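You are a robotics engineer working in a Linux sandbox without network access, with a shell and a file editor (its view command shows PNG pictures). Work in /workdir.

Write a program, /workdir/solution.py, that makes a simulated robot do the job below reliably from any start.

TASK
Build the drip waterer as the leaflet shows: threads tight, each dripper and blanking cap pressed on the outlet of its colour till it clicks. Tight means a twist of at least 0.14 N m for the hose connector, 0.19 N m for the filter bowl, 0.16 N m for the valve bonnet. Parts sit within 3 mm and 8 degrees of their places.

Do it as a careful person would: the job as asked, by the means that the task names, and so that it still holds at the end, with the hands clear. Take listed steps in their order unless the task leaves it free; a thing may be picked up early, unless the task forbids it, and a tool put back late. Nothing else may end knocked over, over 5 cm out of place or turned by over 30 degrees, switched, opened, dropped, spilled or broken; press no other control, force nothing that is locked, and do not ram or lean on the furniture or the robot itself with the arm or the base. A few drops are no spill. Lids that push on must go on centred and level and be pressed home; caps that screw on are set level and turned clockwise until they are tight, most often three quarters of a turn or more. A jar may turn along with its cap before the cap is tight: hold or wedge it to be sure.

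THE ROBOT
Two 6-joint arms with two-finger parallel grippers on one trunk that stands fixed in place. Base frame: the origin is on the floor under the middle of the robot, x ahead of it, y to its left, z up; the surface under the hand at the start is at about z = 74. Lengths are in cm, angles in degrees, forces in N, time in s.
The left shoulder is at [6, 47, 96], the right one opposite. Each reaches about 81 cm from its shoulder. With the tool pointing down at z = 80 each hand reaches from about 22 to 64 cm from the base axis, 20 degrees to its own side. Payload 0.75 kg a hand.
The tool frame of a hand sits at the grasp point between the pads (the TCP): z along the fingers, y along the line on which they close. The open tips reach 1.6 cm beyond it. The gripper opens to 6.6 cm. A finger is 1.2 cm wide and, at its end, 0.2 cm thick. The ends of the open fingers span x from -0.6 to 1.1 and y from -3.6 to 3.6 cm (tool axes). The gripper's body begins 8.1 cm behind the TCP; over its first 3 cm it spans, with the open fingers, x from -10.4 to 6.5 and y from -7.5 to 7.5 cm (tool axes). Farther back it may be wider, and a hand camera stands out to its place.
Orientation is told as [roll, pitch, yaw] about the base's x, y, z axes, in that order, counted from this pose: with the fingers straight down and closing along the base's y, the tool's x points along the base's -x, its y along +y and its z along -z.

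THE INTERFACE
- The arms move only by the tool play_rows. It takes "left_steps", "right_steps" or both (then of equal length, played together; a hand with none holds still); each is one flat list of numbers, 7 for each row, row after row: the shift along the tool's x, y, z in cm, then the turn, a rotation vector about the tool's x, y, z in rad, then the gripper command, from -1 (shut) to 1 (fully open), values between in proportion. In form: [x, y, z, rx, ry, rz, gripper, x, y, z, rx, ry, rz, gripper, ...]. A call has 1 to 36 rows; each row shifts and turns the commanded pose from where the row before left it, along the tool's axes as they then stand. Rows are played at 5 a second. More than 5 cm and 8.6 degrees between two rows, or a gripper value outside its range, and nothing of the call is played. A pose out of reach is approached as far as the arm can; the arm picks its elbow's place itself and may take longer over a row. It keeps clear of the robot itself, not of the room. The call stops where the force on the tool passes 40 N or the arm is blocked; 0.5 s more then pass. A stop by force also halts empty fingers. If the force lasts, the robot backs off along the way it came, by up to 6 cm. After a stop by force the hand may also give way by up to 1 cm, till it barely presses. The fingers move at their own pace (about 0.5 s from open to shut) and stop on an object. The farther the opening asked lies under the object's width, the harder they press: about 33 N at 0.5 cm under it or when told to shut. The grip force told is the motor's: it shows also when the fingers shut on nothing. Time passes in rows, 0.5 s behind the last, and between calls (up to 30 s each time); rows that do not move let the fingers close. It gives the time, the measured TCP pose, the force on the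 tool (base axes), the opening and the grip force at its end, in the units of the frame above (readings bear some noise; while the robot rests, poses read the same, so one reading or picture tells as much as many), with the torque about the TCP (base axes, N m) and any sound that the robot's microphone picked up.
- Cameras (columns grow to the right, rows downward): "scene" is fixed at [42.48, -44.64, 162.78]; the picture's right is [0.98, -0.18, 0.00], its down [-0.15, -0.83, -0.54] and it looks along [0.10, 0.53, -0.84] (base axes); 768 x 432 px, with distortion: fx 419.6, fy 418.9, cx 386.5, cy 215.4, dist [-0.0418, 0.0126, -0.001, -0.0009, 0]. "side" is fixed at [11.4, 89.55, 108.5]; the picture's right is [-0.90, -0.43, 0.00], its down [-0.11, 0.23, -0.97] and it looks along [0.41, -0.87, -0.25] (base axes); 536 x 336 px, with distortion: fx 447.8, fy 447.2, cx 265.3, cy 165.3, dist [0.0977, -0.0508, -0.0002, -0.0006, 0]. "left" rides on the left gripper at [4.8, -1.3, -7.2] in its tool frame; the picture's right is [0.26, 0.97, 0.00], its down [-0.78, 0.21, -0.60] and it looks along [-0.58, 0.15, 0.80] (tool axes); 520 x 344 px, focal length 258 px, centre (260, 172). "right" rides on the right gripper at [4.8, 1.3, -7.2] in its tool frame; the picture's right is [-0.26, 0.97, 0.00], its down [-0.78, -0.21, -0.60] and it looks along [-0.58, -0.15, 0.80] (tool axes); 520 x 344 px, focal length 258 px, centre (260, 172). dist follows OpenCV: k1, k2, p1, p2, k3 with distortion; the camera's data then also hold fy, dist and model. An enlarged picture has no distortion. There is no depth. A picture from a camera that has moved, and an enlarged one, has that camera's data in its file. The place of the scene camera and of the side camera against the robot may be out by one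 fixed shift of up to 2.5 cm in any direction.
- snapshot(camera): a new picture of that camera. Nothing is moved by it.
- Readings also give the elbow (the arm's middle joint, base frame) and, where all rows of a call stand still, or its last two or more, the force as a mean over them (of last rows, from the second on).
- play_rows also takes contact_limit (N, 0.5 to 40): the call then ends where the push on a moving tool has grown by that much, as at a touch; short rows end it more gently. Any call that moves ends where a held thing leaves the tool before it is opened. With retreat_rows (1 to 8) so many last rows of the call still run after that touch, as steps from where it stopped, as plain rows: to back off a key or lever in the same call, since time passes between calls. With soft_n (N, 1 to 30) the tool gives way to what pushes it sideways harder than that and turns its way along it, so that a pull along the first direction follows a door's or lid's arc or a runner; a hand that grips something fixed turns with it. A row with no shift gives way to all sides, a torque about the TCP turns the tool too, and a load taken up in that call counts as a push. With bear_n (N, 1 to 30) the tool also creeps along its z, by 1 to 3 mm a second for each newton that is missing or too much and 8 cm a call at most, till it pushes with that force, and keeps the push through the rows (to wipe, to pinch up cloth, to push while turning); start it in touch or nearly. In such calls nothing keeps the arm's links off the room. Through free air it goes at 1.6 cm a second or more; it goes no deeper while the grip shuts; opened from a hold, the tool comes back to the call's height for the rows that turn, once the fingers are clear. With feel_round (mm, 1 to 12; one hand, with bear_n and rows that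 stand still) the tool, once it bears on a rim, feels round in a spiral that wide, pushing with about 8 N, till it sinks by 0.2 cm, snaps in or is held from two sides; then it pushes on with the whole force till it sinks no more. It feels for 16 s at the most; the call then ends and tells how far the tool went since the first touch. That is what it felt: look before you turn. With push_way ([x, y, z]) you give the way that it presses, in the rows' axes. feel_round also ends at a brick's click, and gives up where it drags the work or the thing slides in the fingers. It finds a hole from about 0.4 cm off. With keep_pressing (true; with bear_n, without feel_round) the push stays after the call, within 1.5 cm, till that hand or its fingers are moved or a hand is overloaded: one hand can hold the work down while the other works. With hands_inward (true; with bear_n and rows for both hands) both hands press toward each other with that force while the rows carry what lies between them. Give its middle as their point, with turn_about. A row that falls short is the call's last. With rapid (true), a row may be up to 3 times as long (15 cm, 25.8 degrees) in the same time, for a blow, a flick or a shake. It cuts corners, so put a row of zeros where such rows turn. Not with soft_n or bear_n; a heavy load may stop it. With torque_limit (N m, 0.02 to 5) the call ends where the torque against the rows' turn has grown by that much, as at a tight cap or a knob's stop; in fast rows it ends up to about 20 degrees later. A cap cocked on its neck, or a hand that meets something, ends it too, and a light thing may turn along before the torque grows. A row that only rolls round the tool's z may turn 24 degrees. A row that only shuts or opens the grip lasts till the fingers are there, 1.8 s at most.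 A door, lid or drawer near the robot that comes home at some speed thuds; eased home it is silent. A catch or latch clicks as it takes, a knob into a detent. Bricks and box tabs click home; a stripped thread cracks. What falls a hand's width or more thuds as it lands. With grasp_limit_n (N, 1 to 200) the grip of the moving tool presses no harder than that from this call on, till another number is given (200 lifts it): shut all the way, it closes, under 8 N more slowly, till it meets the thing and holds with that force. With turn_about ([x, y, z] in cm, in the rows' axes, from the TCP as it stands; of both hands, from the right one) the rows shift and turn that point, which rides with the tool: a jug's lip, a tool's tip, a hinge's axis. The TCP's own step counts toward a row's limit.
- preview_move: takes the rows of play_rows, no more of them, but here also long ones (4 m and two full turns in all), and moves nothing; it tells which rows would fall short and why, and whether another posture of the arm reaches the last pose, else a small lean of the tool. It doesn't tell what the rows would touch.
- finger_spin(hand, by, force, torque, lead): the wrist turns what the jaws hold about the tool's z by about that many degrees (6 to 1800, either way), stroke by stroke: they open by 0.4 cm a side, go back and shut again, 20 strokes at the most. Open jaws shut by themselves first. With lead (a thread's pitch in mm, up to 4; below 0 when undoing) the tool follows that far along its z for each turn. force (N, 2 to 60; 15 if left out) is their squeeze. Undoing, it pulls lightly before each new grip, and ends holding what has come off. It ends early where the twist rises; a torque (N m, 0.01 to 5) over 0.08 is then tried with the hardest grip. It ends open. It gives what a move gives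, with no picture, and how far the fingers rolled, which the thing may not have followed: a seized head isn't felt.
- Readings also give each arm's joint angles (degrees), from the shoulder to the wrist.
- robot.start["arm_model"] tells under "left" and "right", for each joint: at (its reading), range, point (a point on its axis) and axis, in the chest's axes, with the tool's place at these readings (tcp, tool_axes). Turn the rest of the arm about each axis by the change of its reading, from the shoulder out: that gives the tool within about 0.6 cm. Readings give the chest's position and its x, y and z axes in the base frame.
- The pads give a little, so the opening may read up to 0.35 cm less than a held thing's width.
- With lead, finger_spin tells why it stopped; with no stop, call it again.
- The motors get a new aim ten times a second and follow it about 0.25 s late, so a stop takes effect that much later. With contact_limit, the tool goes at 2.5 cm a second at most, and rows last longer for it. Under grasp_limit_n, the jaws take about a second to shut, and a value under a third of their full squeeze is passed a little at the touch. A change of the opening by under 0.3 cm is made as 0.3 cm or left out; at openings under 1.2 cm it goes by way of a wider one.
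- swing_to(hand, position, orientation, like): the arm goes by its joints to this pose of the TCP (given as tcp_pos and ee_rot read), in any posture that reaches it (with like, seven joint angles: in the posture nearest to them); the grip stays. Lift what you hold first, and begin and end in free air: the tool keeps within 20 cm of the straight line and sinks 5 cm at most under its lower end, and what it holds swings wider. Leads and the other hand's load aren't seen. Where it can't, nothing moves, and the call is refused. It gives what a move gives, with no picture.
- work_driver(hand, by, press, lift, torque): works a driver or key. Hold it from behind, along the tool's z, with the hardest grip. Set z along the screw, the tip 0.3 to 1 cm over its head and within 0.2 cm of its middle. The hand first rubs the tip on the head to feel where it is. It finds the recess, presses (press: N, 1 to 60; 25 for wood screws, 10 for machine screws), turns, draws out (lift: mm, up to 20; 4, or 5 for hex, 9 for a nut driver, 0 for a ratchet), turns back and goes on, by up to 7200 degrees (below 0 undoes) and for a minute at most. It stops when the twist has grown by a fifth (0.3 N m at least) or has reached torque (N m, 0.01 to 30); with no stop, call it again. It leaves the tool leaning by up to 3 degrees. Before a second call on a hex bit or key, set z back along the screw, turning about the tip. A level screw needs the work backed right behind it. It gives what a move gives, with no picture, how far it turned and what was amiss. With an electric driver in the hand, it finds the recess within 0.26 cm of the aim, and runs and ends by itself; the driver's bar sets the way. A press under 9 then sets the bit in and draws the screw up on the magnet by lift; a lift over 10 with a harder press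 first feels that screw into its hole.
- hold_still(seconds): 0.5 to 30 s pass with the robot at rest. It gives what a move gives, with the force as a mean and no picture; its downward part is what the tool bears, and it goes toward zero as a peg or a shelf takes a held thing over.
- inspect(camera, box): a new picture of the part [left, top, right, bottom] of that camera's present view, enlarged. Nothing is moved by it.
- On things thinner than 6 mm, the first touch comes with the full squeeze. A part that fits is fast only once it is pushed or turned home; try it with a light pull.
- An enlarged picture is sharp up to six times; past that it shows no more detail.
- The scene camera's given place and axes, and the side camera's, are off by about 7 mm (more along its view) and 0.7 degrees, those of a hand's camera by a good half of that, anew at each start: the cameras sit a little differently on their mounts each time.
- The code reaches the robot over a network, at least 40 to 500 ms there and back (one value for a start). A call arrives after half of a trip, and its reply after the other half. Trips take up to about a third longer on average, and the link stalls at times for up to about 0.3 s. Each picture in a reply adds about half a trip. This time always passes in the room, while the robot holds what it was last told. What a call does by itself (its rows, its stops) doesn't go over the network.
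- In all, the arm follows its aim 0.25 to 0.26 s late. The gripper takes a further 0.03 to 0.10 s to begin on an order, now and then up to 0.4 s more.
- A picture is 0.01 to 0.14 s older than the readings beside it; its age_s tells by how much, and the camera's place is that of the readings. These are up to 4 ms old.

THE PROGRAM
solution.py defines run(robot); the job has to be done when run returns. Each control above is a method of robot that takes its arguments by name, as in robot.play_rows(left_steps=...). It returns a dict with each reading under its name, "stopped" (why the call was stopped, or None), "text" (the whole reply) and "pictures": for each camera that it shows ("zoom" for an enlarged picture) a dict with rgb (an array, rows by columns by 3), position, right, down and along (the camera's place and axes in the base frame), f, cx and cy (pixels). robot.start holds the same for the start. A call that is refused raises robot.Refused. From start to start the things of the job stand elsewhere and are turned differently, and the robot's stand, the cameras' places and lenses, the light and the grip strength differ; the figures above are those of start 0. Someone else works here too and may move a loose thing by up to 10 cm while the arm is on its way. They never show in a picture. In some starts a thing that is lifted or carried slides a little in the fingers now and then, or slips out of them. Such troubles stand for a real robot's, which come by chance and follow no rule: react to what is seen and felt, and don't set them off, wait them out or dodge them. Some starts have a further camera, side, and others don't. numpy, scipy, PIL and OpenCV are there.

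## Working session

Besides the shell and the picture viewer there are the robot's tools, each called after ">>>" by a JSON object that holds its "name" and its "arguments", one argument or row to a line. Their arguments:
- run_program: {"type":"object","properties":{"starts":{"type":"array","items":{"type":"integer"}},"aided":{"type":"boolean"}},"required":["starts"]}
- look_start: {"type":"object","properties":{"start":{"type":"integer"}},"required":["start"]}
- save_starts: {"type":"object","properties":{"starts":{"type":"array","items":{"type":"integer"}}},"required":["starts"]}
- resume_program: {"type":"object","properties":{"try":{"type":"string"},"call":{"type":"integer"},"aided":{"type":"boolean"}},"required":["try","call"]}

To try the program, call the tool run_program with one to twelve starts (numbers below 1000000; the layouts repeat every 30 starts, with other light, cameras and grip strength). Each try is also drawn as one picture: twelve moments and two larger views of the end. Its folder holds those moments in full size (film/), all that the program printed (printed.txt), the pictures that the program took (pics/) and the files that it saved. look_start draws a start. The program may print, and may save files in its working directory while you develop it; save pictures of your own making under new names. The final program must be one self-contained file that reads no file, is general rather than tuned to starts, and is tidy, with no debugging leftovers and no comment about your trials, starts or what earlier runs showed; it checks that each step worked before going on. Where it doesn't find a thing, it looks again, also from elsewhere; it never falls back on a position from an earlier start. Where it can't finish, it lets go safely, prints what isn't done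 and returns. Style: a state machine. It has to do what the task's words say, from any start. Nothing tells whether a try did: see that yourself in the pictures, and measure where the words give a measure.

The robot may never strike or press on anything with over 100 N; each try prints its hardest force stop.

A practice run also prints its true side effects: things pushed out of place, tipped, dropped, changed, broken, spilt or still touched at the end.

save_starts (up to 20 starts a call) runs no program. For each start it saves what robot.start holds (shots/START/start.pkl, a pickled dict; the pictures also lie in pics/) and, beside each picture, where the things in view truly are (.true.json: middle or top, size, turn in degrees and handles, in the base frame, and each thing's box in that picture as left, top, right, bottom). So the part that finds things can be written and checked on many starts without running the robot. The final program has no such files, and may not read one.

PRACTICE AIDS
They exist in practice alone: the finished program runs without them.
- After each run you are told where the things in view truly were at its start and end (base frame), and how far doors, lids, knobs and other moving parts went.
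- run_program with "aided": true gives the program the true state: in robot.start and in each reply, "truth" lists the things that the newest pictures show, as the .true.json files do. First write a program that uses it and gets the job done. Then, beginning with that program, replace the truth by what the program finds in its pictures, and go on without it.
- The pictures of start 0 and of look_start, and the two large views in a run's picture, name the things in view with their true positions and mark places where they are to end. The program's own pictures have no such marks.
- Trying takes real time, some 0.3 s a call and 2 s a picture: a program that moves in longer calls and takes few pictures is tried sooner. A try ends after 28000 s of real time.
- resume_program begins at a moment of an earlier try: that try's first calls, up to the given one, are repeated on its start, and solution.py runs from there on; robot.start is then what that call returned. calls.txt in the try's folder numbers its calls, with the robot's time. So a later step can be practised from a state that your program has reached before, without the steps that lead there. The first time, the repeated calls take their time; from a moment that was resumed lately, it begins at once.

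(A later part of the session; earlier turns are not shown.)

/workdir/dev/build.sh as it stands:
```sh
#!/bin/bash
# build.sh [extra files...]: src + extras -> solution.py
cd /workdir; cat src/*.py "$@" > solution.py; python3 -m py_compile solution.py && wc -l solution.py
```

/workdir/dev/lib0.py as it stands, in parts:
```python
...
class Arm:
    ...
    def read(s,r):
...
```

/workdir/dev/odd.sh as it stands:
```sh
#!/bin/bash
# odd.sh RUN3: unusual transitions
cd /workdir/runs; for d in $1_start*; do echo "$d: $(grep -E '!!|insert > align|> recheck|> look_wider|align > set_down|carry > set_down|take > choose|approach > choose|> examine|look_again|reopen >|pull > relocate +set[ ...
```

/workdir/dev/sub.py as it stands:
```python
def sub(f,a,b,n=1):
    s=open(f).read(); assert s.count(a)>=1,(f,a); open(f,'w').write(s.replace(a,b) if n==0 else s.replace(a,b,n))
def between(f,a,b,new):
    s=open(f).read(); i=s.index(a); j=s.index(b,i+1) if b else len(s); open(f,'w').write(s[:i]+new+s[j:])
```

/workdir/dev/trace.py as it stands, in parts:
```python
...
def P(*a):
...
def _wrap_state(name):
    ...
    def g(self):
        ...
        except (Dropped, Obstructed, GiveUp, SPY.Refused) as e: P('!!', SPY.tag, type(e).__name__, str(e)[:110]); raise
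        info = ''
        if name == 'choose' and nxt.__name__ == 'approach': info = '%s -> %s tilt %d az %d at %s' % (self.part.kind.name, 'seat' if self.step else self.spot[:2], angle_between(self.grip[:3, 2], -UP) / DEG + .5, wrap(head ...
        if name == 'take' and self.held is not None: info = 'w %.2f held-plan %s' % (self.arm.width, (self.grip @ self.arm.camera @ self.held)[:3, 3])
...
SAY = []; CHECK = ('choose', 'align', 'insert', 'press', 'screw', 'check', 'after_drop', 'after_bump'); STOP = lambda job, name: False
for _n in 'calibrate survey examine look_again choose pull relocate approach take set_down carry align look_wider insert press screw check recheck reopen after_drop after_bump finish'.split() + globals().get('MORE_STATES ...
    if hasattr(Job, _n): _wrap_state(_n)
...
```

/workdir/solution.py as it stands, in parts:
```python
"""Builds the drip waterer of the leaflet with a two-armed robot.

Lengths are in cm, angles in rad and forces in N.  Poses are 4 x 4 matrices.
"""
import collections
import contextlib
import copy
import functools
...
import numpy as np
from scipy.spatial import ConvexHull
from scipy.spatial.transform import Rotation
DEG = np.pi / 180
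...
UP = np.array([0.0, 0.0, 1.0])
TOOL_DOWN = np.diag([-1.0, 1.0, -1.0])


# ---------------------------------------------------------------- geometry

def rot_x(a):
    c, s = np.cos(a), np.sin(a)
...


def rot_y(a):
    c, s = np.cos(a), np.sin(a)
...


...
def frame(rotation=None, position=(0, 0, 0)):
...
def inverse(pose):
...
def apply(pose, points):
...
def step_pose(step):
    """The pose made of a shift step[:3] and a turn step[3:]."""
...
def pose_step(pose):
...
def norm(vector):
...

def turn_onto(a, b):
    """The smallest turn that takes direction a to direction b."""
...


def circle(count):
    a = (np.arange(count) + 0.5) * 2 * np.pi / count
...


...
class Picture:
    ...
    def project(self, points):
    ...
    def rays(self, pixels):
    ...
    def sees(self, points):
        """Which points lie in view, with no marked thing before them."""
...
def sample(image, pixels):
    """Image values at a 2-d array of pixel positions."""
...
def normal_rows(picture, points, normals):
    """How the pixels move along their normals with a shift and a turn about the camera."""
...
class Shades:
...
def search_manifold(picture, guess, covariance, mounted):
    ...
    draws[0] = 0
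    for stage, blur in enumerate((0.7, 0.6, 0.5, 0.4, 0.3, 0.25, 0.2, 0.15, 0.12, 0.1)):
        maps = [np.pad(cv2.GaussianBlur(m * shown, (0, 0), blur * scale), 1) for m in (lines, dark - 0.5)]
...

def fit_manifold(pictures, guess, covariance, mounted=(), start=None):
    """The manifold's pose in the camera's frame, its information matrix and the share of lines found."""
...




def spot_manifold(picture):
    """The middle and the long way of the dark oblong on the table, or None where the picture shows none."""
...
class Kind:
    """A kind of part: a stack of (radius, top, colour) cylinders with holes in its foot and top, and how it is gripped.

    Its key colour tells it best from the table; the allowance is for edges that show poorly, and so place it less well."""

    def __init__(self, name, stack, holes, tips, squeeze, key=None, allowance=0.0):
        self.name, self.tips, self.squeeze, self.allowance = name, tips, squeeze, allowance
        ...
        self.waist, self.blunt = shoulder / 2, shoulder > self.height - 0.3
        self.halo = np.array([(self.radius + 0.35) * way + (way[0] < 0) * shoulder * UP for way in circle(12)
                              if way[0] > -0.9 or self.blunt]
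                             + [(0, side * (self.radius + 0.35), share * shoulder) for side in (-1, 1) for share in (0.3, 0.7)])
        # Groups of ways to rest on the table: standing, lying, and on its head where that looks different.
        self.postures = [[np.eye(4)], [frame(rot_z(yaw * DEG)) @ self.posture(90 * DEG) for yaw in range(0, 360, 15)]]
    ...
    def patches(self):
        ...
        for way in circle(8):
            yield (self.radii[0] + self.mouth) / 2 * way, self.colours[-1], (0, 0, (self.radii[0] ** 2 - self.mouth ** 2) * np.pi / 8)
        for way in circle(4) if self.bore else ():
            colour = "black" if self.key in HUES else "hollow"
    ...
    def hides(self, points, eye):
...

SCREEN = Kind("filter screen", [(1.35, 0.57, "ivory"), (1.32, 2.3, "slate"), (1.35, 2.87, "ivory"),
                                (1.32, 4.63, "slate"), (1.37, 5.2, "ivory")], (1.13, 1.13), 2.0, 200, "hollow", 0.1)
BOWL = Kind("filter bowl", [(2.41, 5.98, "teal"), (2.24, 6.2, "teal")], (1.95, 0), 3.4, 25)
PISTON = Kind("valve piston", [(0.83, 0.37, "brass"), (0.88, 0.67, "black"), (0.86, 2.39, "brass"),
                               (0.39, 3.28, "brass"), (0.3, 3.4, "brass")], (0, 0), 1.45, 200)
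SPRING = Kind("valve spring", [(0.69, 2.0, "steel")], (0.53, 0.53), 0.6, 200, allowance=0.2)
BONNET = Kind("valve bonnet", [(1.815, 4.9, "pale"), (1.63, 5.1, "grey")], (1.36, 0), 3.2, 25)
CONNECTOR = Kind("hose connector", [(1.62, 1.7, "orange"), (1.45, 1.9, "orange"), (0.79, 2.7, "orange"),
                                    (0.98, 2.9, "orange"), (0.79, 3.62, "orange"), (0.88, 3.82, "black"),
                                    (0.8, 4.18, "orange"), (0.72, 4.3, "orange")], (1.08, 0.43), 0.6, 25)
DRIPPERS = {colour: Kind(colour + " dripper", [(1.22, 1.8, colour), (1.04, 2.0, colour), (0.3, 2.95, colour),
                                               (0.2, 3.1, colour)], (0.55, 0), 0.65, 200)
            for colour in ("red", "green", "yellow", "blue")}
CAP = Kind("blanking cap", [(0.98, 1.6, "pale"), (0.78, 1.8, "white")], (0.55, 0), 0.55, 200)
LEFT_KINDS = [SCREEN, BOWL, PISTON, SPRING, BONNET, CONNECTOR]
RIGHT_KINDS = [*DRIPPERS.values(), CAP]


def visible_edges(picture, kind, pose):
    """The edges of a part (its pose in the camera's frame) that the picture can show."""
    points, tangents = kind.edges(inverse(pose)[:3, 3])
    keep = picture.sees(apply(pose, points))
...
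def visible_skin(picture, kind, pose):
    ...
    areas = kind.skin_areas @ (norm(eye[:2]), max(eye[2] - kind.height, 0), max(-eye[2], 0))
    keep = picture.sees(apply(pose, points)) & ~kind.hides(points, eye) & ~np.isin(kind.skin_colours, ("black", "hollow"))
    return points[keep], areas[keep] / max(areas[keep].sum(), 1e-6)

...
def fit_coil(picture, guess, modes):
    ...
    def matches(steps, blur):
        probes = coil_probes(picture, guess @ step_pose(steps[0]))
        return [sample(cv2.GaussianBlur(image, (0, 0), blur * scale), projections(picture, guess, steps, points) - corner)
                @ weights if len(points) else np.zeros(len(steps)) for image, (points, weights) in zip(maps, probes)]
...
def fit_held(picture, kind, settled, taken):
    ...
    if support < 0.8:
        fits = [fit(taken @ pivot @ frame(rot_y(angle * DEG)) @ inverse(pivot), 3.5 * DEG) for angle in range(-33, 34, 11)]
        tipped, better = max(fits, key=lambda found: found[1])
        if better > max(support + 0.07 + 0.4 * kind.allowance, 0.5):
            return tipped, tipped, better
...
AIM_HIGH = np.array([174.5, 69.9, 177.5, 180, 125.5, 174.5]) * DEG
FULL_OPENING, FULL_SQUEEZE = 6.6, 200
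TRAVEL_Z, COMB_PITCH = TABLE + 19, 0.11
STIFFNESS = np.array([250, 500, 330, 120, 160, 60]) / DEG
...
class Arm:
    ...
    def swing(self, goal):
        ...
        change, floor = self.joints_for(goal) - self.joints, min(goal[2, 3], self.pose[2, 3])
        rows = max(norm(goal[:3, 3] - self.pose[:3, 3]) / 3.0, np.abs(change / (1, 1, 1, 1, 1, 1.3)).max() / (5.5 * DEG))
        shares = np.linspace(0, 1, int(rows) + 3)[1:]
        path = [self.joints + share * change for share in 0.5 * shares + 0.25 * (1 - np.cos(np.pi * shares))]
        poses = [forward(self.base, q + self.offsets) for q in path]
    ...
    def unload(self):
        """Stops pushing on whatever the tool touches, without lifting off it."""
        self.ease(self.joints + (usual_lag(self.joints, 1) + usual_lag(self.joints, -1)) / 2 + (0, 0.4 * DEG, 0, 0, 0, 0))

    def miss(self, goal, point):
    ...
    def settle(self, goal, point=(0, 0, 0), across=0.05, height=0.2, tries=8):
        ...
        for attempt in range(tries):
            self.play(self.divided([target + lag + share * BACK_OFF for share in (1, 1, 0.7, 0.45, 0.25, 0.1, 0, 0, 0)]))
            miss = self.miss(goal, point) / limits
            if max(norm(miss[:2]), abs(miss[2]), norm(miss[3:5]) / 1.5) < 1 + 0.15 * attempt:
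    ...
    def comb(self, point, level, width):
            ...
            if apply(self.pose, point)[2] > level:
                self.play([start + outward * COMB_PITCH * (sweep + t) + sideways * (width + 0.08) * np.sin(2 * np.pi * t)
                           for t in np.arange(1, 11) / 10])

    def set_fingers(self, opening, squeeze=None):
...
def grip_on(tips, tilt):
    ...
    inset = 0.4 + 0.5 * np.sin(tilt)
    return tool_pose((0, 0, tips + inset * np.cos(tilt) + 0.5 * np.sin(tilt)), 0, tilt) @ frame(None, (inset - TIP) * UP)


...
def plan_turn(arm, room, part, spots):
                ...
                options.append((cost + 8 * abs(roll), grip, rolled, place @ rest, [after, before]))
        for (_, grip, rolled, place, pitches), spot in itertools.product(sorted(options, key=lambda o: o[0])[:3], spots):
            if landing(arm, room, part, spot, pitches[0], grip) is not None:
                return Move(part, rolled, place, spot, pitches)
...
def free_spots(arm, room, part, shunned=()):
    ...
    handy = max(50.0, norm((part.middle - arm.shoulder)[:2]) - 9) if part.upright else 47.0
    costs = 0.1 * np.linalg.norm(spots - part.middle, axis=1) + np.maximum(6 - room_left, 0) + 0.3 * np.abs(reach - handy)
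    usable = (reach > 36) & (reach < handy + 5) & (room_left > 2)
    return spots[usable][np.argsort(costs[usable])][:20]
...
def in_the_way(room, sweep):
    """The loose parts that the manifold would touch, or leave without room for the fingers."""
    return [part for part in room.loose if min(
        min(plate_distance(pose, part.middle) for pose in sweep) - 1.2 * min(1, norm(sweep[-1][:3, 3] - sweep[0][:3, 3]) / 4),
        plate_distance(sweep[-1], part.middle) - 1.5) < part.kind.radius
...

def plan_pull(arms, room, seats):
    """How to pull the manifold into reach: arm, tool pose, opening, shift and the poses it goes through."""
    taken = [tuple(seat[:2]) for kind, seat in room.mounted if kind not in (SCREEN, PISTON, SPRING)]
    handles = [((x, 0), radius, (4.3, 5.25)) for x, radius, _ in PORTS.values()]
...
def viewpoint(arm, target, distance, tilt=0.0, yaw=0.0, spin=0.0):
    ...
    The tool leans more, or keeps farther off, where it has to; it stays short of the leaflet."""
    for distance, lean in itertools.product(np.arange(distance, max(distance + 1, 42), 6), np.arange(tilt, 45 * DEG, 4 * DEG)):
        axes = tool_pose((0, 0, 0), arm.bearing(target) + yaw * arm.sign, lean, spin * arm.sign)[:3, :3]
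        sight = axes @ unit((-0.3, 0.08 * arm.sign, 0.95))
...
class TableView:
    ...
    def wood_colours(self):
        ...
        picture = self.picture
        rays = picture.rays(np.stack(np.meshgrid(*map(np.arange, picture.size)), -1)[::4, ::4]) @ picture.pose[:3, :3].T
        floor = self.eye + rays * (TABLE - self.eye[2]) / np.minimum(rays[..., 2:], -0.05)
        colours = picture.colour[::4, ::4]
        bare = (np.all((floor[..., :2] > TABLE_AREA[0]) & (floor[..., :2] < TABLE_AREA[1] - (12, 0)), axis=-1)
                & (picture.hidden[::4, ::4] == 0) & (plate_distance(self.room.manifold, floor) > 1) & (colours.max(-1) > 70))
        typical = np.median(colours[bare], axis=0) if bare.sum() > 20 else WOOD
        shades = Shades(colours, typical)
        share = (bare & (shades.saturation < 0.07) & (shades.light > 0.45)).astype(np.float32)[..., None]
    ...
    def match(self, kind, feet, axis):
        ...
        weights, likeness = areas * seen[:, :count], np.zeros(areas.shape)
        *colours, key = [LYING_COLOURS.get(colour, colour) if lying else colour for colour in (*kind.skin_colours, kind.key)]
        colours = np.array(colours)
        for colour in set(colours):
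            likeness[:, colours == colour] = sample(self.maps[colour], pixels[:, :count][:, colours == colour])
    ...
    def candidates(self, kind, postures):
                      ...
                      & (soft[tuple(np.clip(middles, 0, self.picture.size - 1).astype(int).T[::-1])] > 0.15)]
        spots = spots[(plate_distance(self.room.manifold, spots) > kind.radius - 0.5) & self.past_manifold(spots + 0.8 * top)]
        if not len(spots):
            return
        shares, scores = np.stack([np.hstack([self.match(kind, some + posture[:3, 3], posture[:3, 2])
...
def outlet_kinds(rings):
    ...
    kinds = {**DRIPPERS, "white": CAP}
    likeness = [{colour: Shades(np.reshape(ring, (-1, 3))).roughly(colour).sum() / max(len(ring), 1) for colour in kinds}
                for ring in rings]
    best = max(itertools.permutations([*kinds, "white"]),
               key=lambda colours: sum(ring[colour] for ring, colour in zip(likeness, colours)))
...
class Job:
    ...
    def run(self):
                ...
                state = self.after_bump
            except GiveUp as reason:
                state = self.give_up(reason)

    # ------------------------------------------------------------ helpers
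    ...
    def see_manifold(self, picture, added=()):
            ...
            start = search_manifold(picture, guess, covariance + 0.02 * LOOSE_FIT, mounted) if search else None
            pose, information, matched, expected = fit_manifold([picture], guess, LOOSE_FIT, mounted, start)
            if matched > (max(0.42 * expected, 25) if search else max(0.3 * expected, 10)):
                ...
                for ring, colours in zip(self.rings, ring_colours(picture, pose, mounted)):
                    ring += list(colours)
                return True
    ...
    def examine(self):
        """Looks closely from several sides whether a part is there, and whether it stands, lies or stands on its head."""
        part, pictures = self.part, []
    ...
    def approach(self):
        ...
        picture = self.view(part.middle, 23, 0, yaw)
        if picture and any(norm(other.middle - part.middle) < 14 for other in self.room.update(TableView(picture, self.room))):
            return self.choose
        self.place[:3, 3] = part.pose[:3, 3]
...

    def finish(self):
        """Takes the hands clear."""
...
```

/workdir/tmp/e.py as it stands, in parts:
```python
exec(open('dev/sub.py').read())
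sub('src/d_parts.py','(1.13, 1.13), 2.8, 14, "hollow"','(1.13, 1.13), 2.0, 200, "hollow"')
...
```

```bash
cd /workdir; cat > tmp/tidy.py <<'E'
exec(open('dev/sub.py').read())
A,B,S,C,D,E_,F,G,H,J=['src/'+n+'.py' for n in 'a_geometry b_picture b_shades c_manifold d_parts e_arm f_calibration g_planning g_search h_job'.split()]
between(A,'def rot_x','def rot_y','')
between(A,'def turn_onto','def circle','')
sub(A,'TOOL_DOWN = np.diag([-1.0, 1.0, -1.0])\n','TOOL_DOWN = np.diag([-1.0, 1.0, -1.0])\nFULL_OPENING, FULL_SQUEEZE = 6.6, 200\n')
sub(E_,'FULL_OPENING, FULL_SQUEEZE = 6.6, 200\n','')
sub(A,'''"""Builds the drip waterer of the leaflet with a two-armed robot.

Lengths''','''"""Builds the drip waterer of the leaflet with a two-armed robot.

The hand cameras measure everything against the manifold, which also serves to calibrate the arms.
The left arm fits the filter, the valve and the connector, the right arm the drippers and caps.
The state machine that does the job is the class Job at the end.

Lengths''')
sub(C,'for stage, blur in enumerate((0.7, 0.6, 0.5, 0.4, 0.3, 0.25, 0.2, 0.15, 0.12, 0.1)):','for blur in (0.7, 0.6, 0.5, 0.4, 0.3, 0.25, 0.2, 0.15, 0.12, 0.1):')
between(C,'def fit_manifold','def spot_manifold','''def fit_manifold(picture, guess, covariance, mounted=(), start=None):
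    """The manifold's pose in the camera's frame, its information matrix, and the line points found and expected."""
    pose = guess if start is None else start
    prior = np.linalg.inv(covariance)
    for reach in (0.35, 0.25, 0.15, 0.1, 0.1):
        model, normals, found, weights, is_line, expected = manifold_marks(picture, pose, mounted, reach)
        for _ in range(3):
            points = apply(pose, model)
            miss = ((found - picture.project(points)) * normals).sum(1)
            rows = normal_rows(picture, points, normals)
            tolerance = 0.25 * reach * picture.f / points[:, 2] + 0.15
            robust = weights / (1 + (miss / tolerance) ** 2) ** 2
            information = rows.T @ (rows * robust[:, None])
            pull = rows.T @ (miss * robust) - prior @ pose_step(pose @ inverse(guess))
            pose = step_pose(np.linalg.solve(information + prior, pull)) @ pose
    return pose, information, int((is_line & (np.abs(miss) < 1.5 * tolerance)).sum()), expected


''')
sub(J,'fit_manifold([picture], guess','fit_manifold(picture, guess')
sub(J,'                    ring += list(colours)','                    ring.extend(colours)')
sub(D,'''    """A kind of part: a stack of (radius, top, colour) cylinders with holes in its foot and top, and how it is gripped.

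    Its key colour tells it best from the table; the allowance is for edges that show poorly, and so place it less well."""''',
'''    """A kind of part: a stack of (radius, top, colour) cylinders with holes in its foot and top.

    It is gripped with the finger tips at the height tips, and with this squeeze.  Its key colour tells
    it best from the table.  The allowance is for edges that show poorly, and so place it less well."""''')
between(D,'        self.halo = ','        # Groups','''        wide = self.radius + 0.35
        self.halo = np.array(
            [wide * way + (way[0] < 0) * shoulder * UP for way in circle(12) if way[0] > -0.9 or self.blunt]
            + [(0, side * wide, share * shoulder) for side in (-1, 1) for share in (0.3, 0.7)])
''')
sub(D,'''            yield (self.radii[0] + self.mouth) / 2 * way, self.colours[-1], (0, 0, (self.radii[0] ** 2 - self.mouth ** 2) * np.pi / 8)
''','''            area = (self.radii[0] ** 2 - self.mouth ** 2) * np.pi / 8
            yield (self.radii[0] + self.mouth) / 2 * way, self.colours[-1], (0, 0, area)
''')
between(D,'SCREEN = Kind','LEFT_KINDS =','''SCREEN = Kind("filter screen",
              [(1.35, 0.57, "ivory"), (1.32, 2.3, "slate"), (1.35, 2.87, "ivory"), (1.32, 4.63, "slate"),
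               (1.37, 5.2, "ivory")],
              holes=(1.13, 1.13), tips=2.0, key="hollow", allowance=0.1)
BOWL = Kind("filter bowl", [(2.41, 5.98, "teal"), (2.24, 6.2, "teal")], holes=(1.95, 0), tips=3.4, squeeze=25)
PISTON = Kind("valve piston",
              [(0.83, 0.37, "brass"), (0.88, 0.67, "black"), (0.86, 2.39, "brass"), (0.39, 3.28, "brass"),
               (0.3, 3.4, "brass")],
              holes=(0, 0), tips=1.45)
SPRING = Kind("valve spring", [(0.69, 2.0, "steel")], holes=(0.53, 0.53), tips=0.6, allowance=0.2)
BONNET = Kind("valve bonnet", [(1.815, 4.9, "pale"), (1.63, 5.1, "grey")], holes=(1.36, 0), tips=3.2, squeeze=25)
CONNECTOR = Kind("hose connector",
                 [(1.62, 1.7, "orange"), (1.45, 1.9, "orange"), (0.79, 2.7, "orange"), (0.98, 2.9, "orange"),
                  (0.79, 3.62, "orange"), (0.88, 3.82, "black"), (0.8, 4.18, "orange"), (0.72, 4.3, "orange")],
                 holes=(1.08, 0.43), tips=0.6, squeeze=25)
DRIPPERS = {colour: Kind(colour + " dripper",
                         [(1.22, 1.8, colour), (1.04, 2.0, colour), (0.3, 2.95, colour), (0.2, 3.1, colour)],
                         holes=(0.55, 0), tips=0.65)
            for colour in ("red", "green", "yellow", "blue")}
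CAP = Kind("blanking cap", [(0.98, 1.6, "pale"), (0.78, 1.8, "white")], holes=(0.55, 0), tips=0.55)
''')
sub(D,'holes, tips, squeeze, key=None','holes, tips, squeeze=FULL_SQUEEZE, key=None')
sub(D,'''    keep = picture.sees(apply(pose, points)) & ~kind.hides(points, eye) & ~np.isin(kind.skin_colours, ("black", "hollow"))
''','''    coloured = ~np.isin(kind.skin_colours, ("black", "hollow"))
    keep = coloured & picture.sees(apply(pose, points)) & ~kind.hides(points, eye)
''')
between(D,'        return [sample(cv2.GaussianBlur(image','\n    blurs =','''        soft = [cv2.GaussianBlur(image, (0, 0), blur * scale) for image in maps]
        return [sample(image, projections(picture, guess, steps, points) - corner) @ weights
                if len(points) else np.zeros(len(steps)) for image, (points, weights) in zip(soft, probes)]
''')
sub(D,'''        fits = [fit(taken @ pivot @ frame(rot_y(angle * DEG)) @ inverse(pivot), 3.5 * DEG) for angle in range(-33, 34, 11)]
''','''        fits = [fit(taken @ pivot @ frame(rot_y(angle * DEG)) @ inverse(pivot), 3.5 * DEG)
                for angle in range(-33, 34, 11)]
''')
sub(E_,'''        rows = max(norm(goal[:3, 3] - self.pose[:3, 3]) / 3.0, np.abs(change / (1, 1, 1, 1, 1, 1.3)).max() / (5.5 * DEG))
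''','''        rows = max(norm(goal[:3, 3] - self.pose[:3, 3]) / 3.0,
                   np.abs(change / (1, 1, 1, 1, 1, 1.3)).max() / (5.5 * DEG))
''')
sub(E_,'''        self.ease(self.joints + (usual_lag(self.joints, 1) + usual_lag(self.joints, -1)) / 2 + (0, 0.4 * DEG, 0, 0, 0, 0))
''','''        weight = (usual_lag(self.joints, 1) + usual_lag(self.joints, -1)) / 2
        self.ease(self.joints + weight + (0, 0.4 * DEG, 0, 0, 0, 0))
''')
sub(E_,'''            self.play(self.divided([target + lag + share * BACK_OFF for share in (1, 1, 0.7, 0.45, 0.25, 0.1, 0, 0, 0)]))
''','''            aims = [target + lag + share * BACK_OFF for share in (1, 1, 0.7, 0.45, 0.25, 0.1, 0, 0, 0)]
            self.play(self.divided(aims))
''')
sub(E_,'''                self.play([start + outward * COMB_PITCH * (sweep + t) + sideways * (width + 0.08) * np.sin(2 * np.pi * t)
                           for t in np.arange(1, 11) / 10])
''','''                self.play([start + outward * COMB_PITCH * (sweep + t)
                           + sideways * (width + 0.08) * np.sin(2 * np.pi * t) for t in np.arange(1, 11) / 10])
''')
sub(G,'''    return tool_pose((0, 0, tips + inset * np.cos(tilt) + 0.5 * np.sin(tilt)), 0, tilt) @ frame(None, (inset - TIP) * UP)
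''','''    height = tips + inset * np.cos(tilt) + 0.5 * np.sin(tilt)
    return tool_pose(height * UP, 0, tilt) @ frame(None, (inset - TIP) * UP)
''')
sub(G,'''        for (_, grip, rolled, place, pitches), spot in itertools.product(sorted(options, key=lambda o: o[0])[:3], spots):
''','''        options.sort(key=lambda option: option[0])
        for (_, grip, rolled, place, pitches), spot in itertools.product(options[:3], spots):
''')
sub(G,'''    costs = 0.1 * np.linalg.norm(spots - part.middle, axis=1) + np.maximum(6 - room_left, 0) + 0.3 * np.abs(reach - handy)
''','''    way = np.linalg.norm(spots - part.middle, axis=1)
    costs = 0.1 * way + np.maximum(6 - room_left, 0) + 0.3 * np.abs(reach - handy)
''')
between(G,'    return [part for part in room.loose if min(\n','\n\ndef plan_pull','''    leeway, blocking = 1.2 * min(1, norm(sweep[-1][:3, 3] - sweep[0][:3, 3]) / 4), []
    for part in room.loose:
        gaps = [plate_distance(pose, part.middle) for pose in sweep]
        if min(min(gaps) - leeway, gaps[-1] - 1.5) < part.kind.radius and gaps[0] > min(gaps) + 0.2:
            blocking.append(part)
    return blocking
''')
sub(G,'''    for distance, lean in itertools.product(np.arange(distance, max(distance + 1, 42), 6), np.arange(tilt, 45 * DEG, 4 * DEG)):
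''','''    distances, leans = np.arange(distance, max(distance + 1, 42), 6), np.arange(tilt, 45 * DEG, 4 * DEG)
    for distance, lean in itertools.product(distances, leans):
''')
sub(H,'''        rays = picture.rays(np.stack(np.meshgrid(*map(np.arange, picture.size)), -1)[::4, ::4]) @ picture.pose[:3, :3].T
''','''        rays = picture.rays(np.stack(np.meshgrid(*map(np.arange, picture.size)), -1)[::4, ::4]) @ picture.pose[:3, :3].T
''')
sub(H,'''                & (picture.hidden[::4, ::4] == 0) & (plate_distance(self.room.manifold, floor) > 1) & (colours.max(-1) > 70))
''','''                & (picture.hidden[::4, ::4] == 0) & (plate_distance(self.room.manifold, floor) > 1)
                & (colours.max(-1) > 70))
''')
sub(H,'''        *colours, key = [LYING_COLOURS.get(colour, colour) if lying else colour for colour in (*kind.skin_colours, kind.key)]
''','''        *colours, key = [LYING_COLOURS.get(colour, colour) if lying else colour
                         for colour in (*kind.skin_colours, kind.key)]
''')
sub(H,'''        spots = spots[(plate_distance(self.room.manifold, spots) > kind.radius - 0.5) & self.past_manifold(spots + 0.8 * top)]
''','''        spots = spots[(plate_distance(self.room.manifold, spots) > kind.radius - 0.5)
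                      & self.past_manifold(spots + 0.8 * top)]
''')
sub(H,'''    likeness = [{colour: Shades(np.reshape(ring, (-1, 3))).roughly(colour).sum() / max(len(ring), 1) for colour in kinds}
                for ring in rings]
''','''    likeness = [{colour: Shades(np.reshape(ring, (-1, 3))).roughly(colour).sum() / max(len(ring), 1)
                 for colour in kinds} for ring in rings]
''')
sub(J,'''        """Looks closely from several sides whether a part is there, and whether it stands, lies or stands on its head."""''','''        """Looks closely from several sides whether a part is there, and which way up it rests."""''')
sub(J,'''        if picture and any(norm(other.middle - part.middle) < 14 for other in self.room.update(TableView(picture, self.room))):
''','''        changed = self.room.update(TableView(picture, self.room)) if picture else []
        if any(norm(other.middle - part.middle) < 14 for other in changed):
''')
sub(J,'''            except GiveUp as reason:
                state = self.give_up(reason)
''','''            except (ValueError, QhullError, cv2.error):
                state = self.after_bad_picture
            except GiveUp as reason:
                state = self.give_up(reason)
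''')
sub(J,'''    def finish(self):''','''    def after_bad_picture(self):
        """Starts over from a safe height where a picture can't be made sense of."""
        self.count("bad pictures", 5, "the pictures can't be made sense of")
        return self.after_bump

    def finish(self):''')
sub(A,'from scipy.spatial import ConvexHull','from scipy.spatial import ConvexHull, QhullError')
import glob
for k,f in enumerate(sorted(glob.glob('src/*.py'))):
    s=open(f).read().strip('\n')
    while '\n\n\n\n' in s: s=s.replace('\n\n\n\n','\n\n\n')
    open(f,'w').write(('\n\n' if k else '')+s+'\n')
E
python3 tmp/tidy.py; awk 'length>120 {printf "%s:%d:%d\n", FILENAME, FNR, length}' src/*.py; dev/build.sh; python3 -c "
import solution as s; print(s.SCREEN.squeeze, s.BOWL.squeeze, s.CAP.squeeze)"; grep -n "rot_x\|turn_onto\|fit_manifold(" dev/*.py tmp/ev*.py tmp/hy.py | cut -c1-80 | head
```

```text
2330 solution.py
200 25 200
dev/common.py:4:    T, info, m, n = fit_manifold([p], G, np.diag([1, 1, 1, .05, 
dev/trace.py:38:def fit_manifold(*a, **k):
```

```bash
cd /workdir; python3 - <<'E'
exec(open('dev/sub.py').read())
sub('dev/trace.py',"raise\n        info = ''","raise\n        except Exception as e: P('!!', SPY.tag, 'BUG', repr(e)); traceback.print_exc(); raise\n        info = ''")
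sub('dev/trace.py','after_bump finish','after_bump after_bad_picture finish')
sub('dev/common.py','fit_manifold([p],','fit_manifold(p,')
sub('dev/odd.sh','look_again|reopen >|','look_again|')
E
dev/build.sh dev/harness.py dev/trace.py
```

```text
2470 solution.py
```

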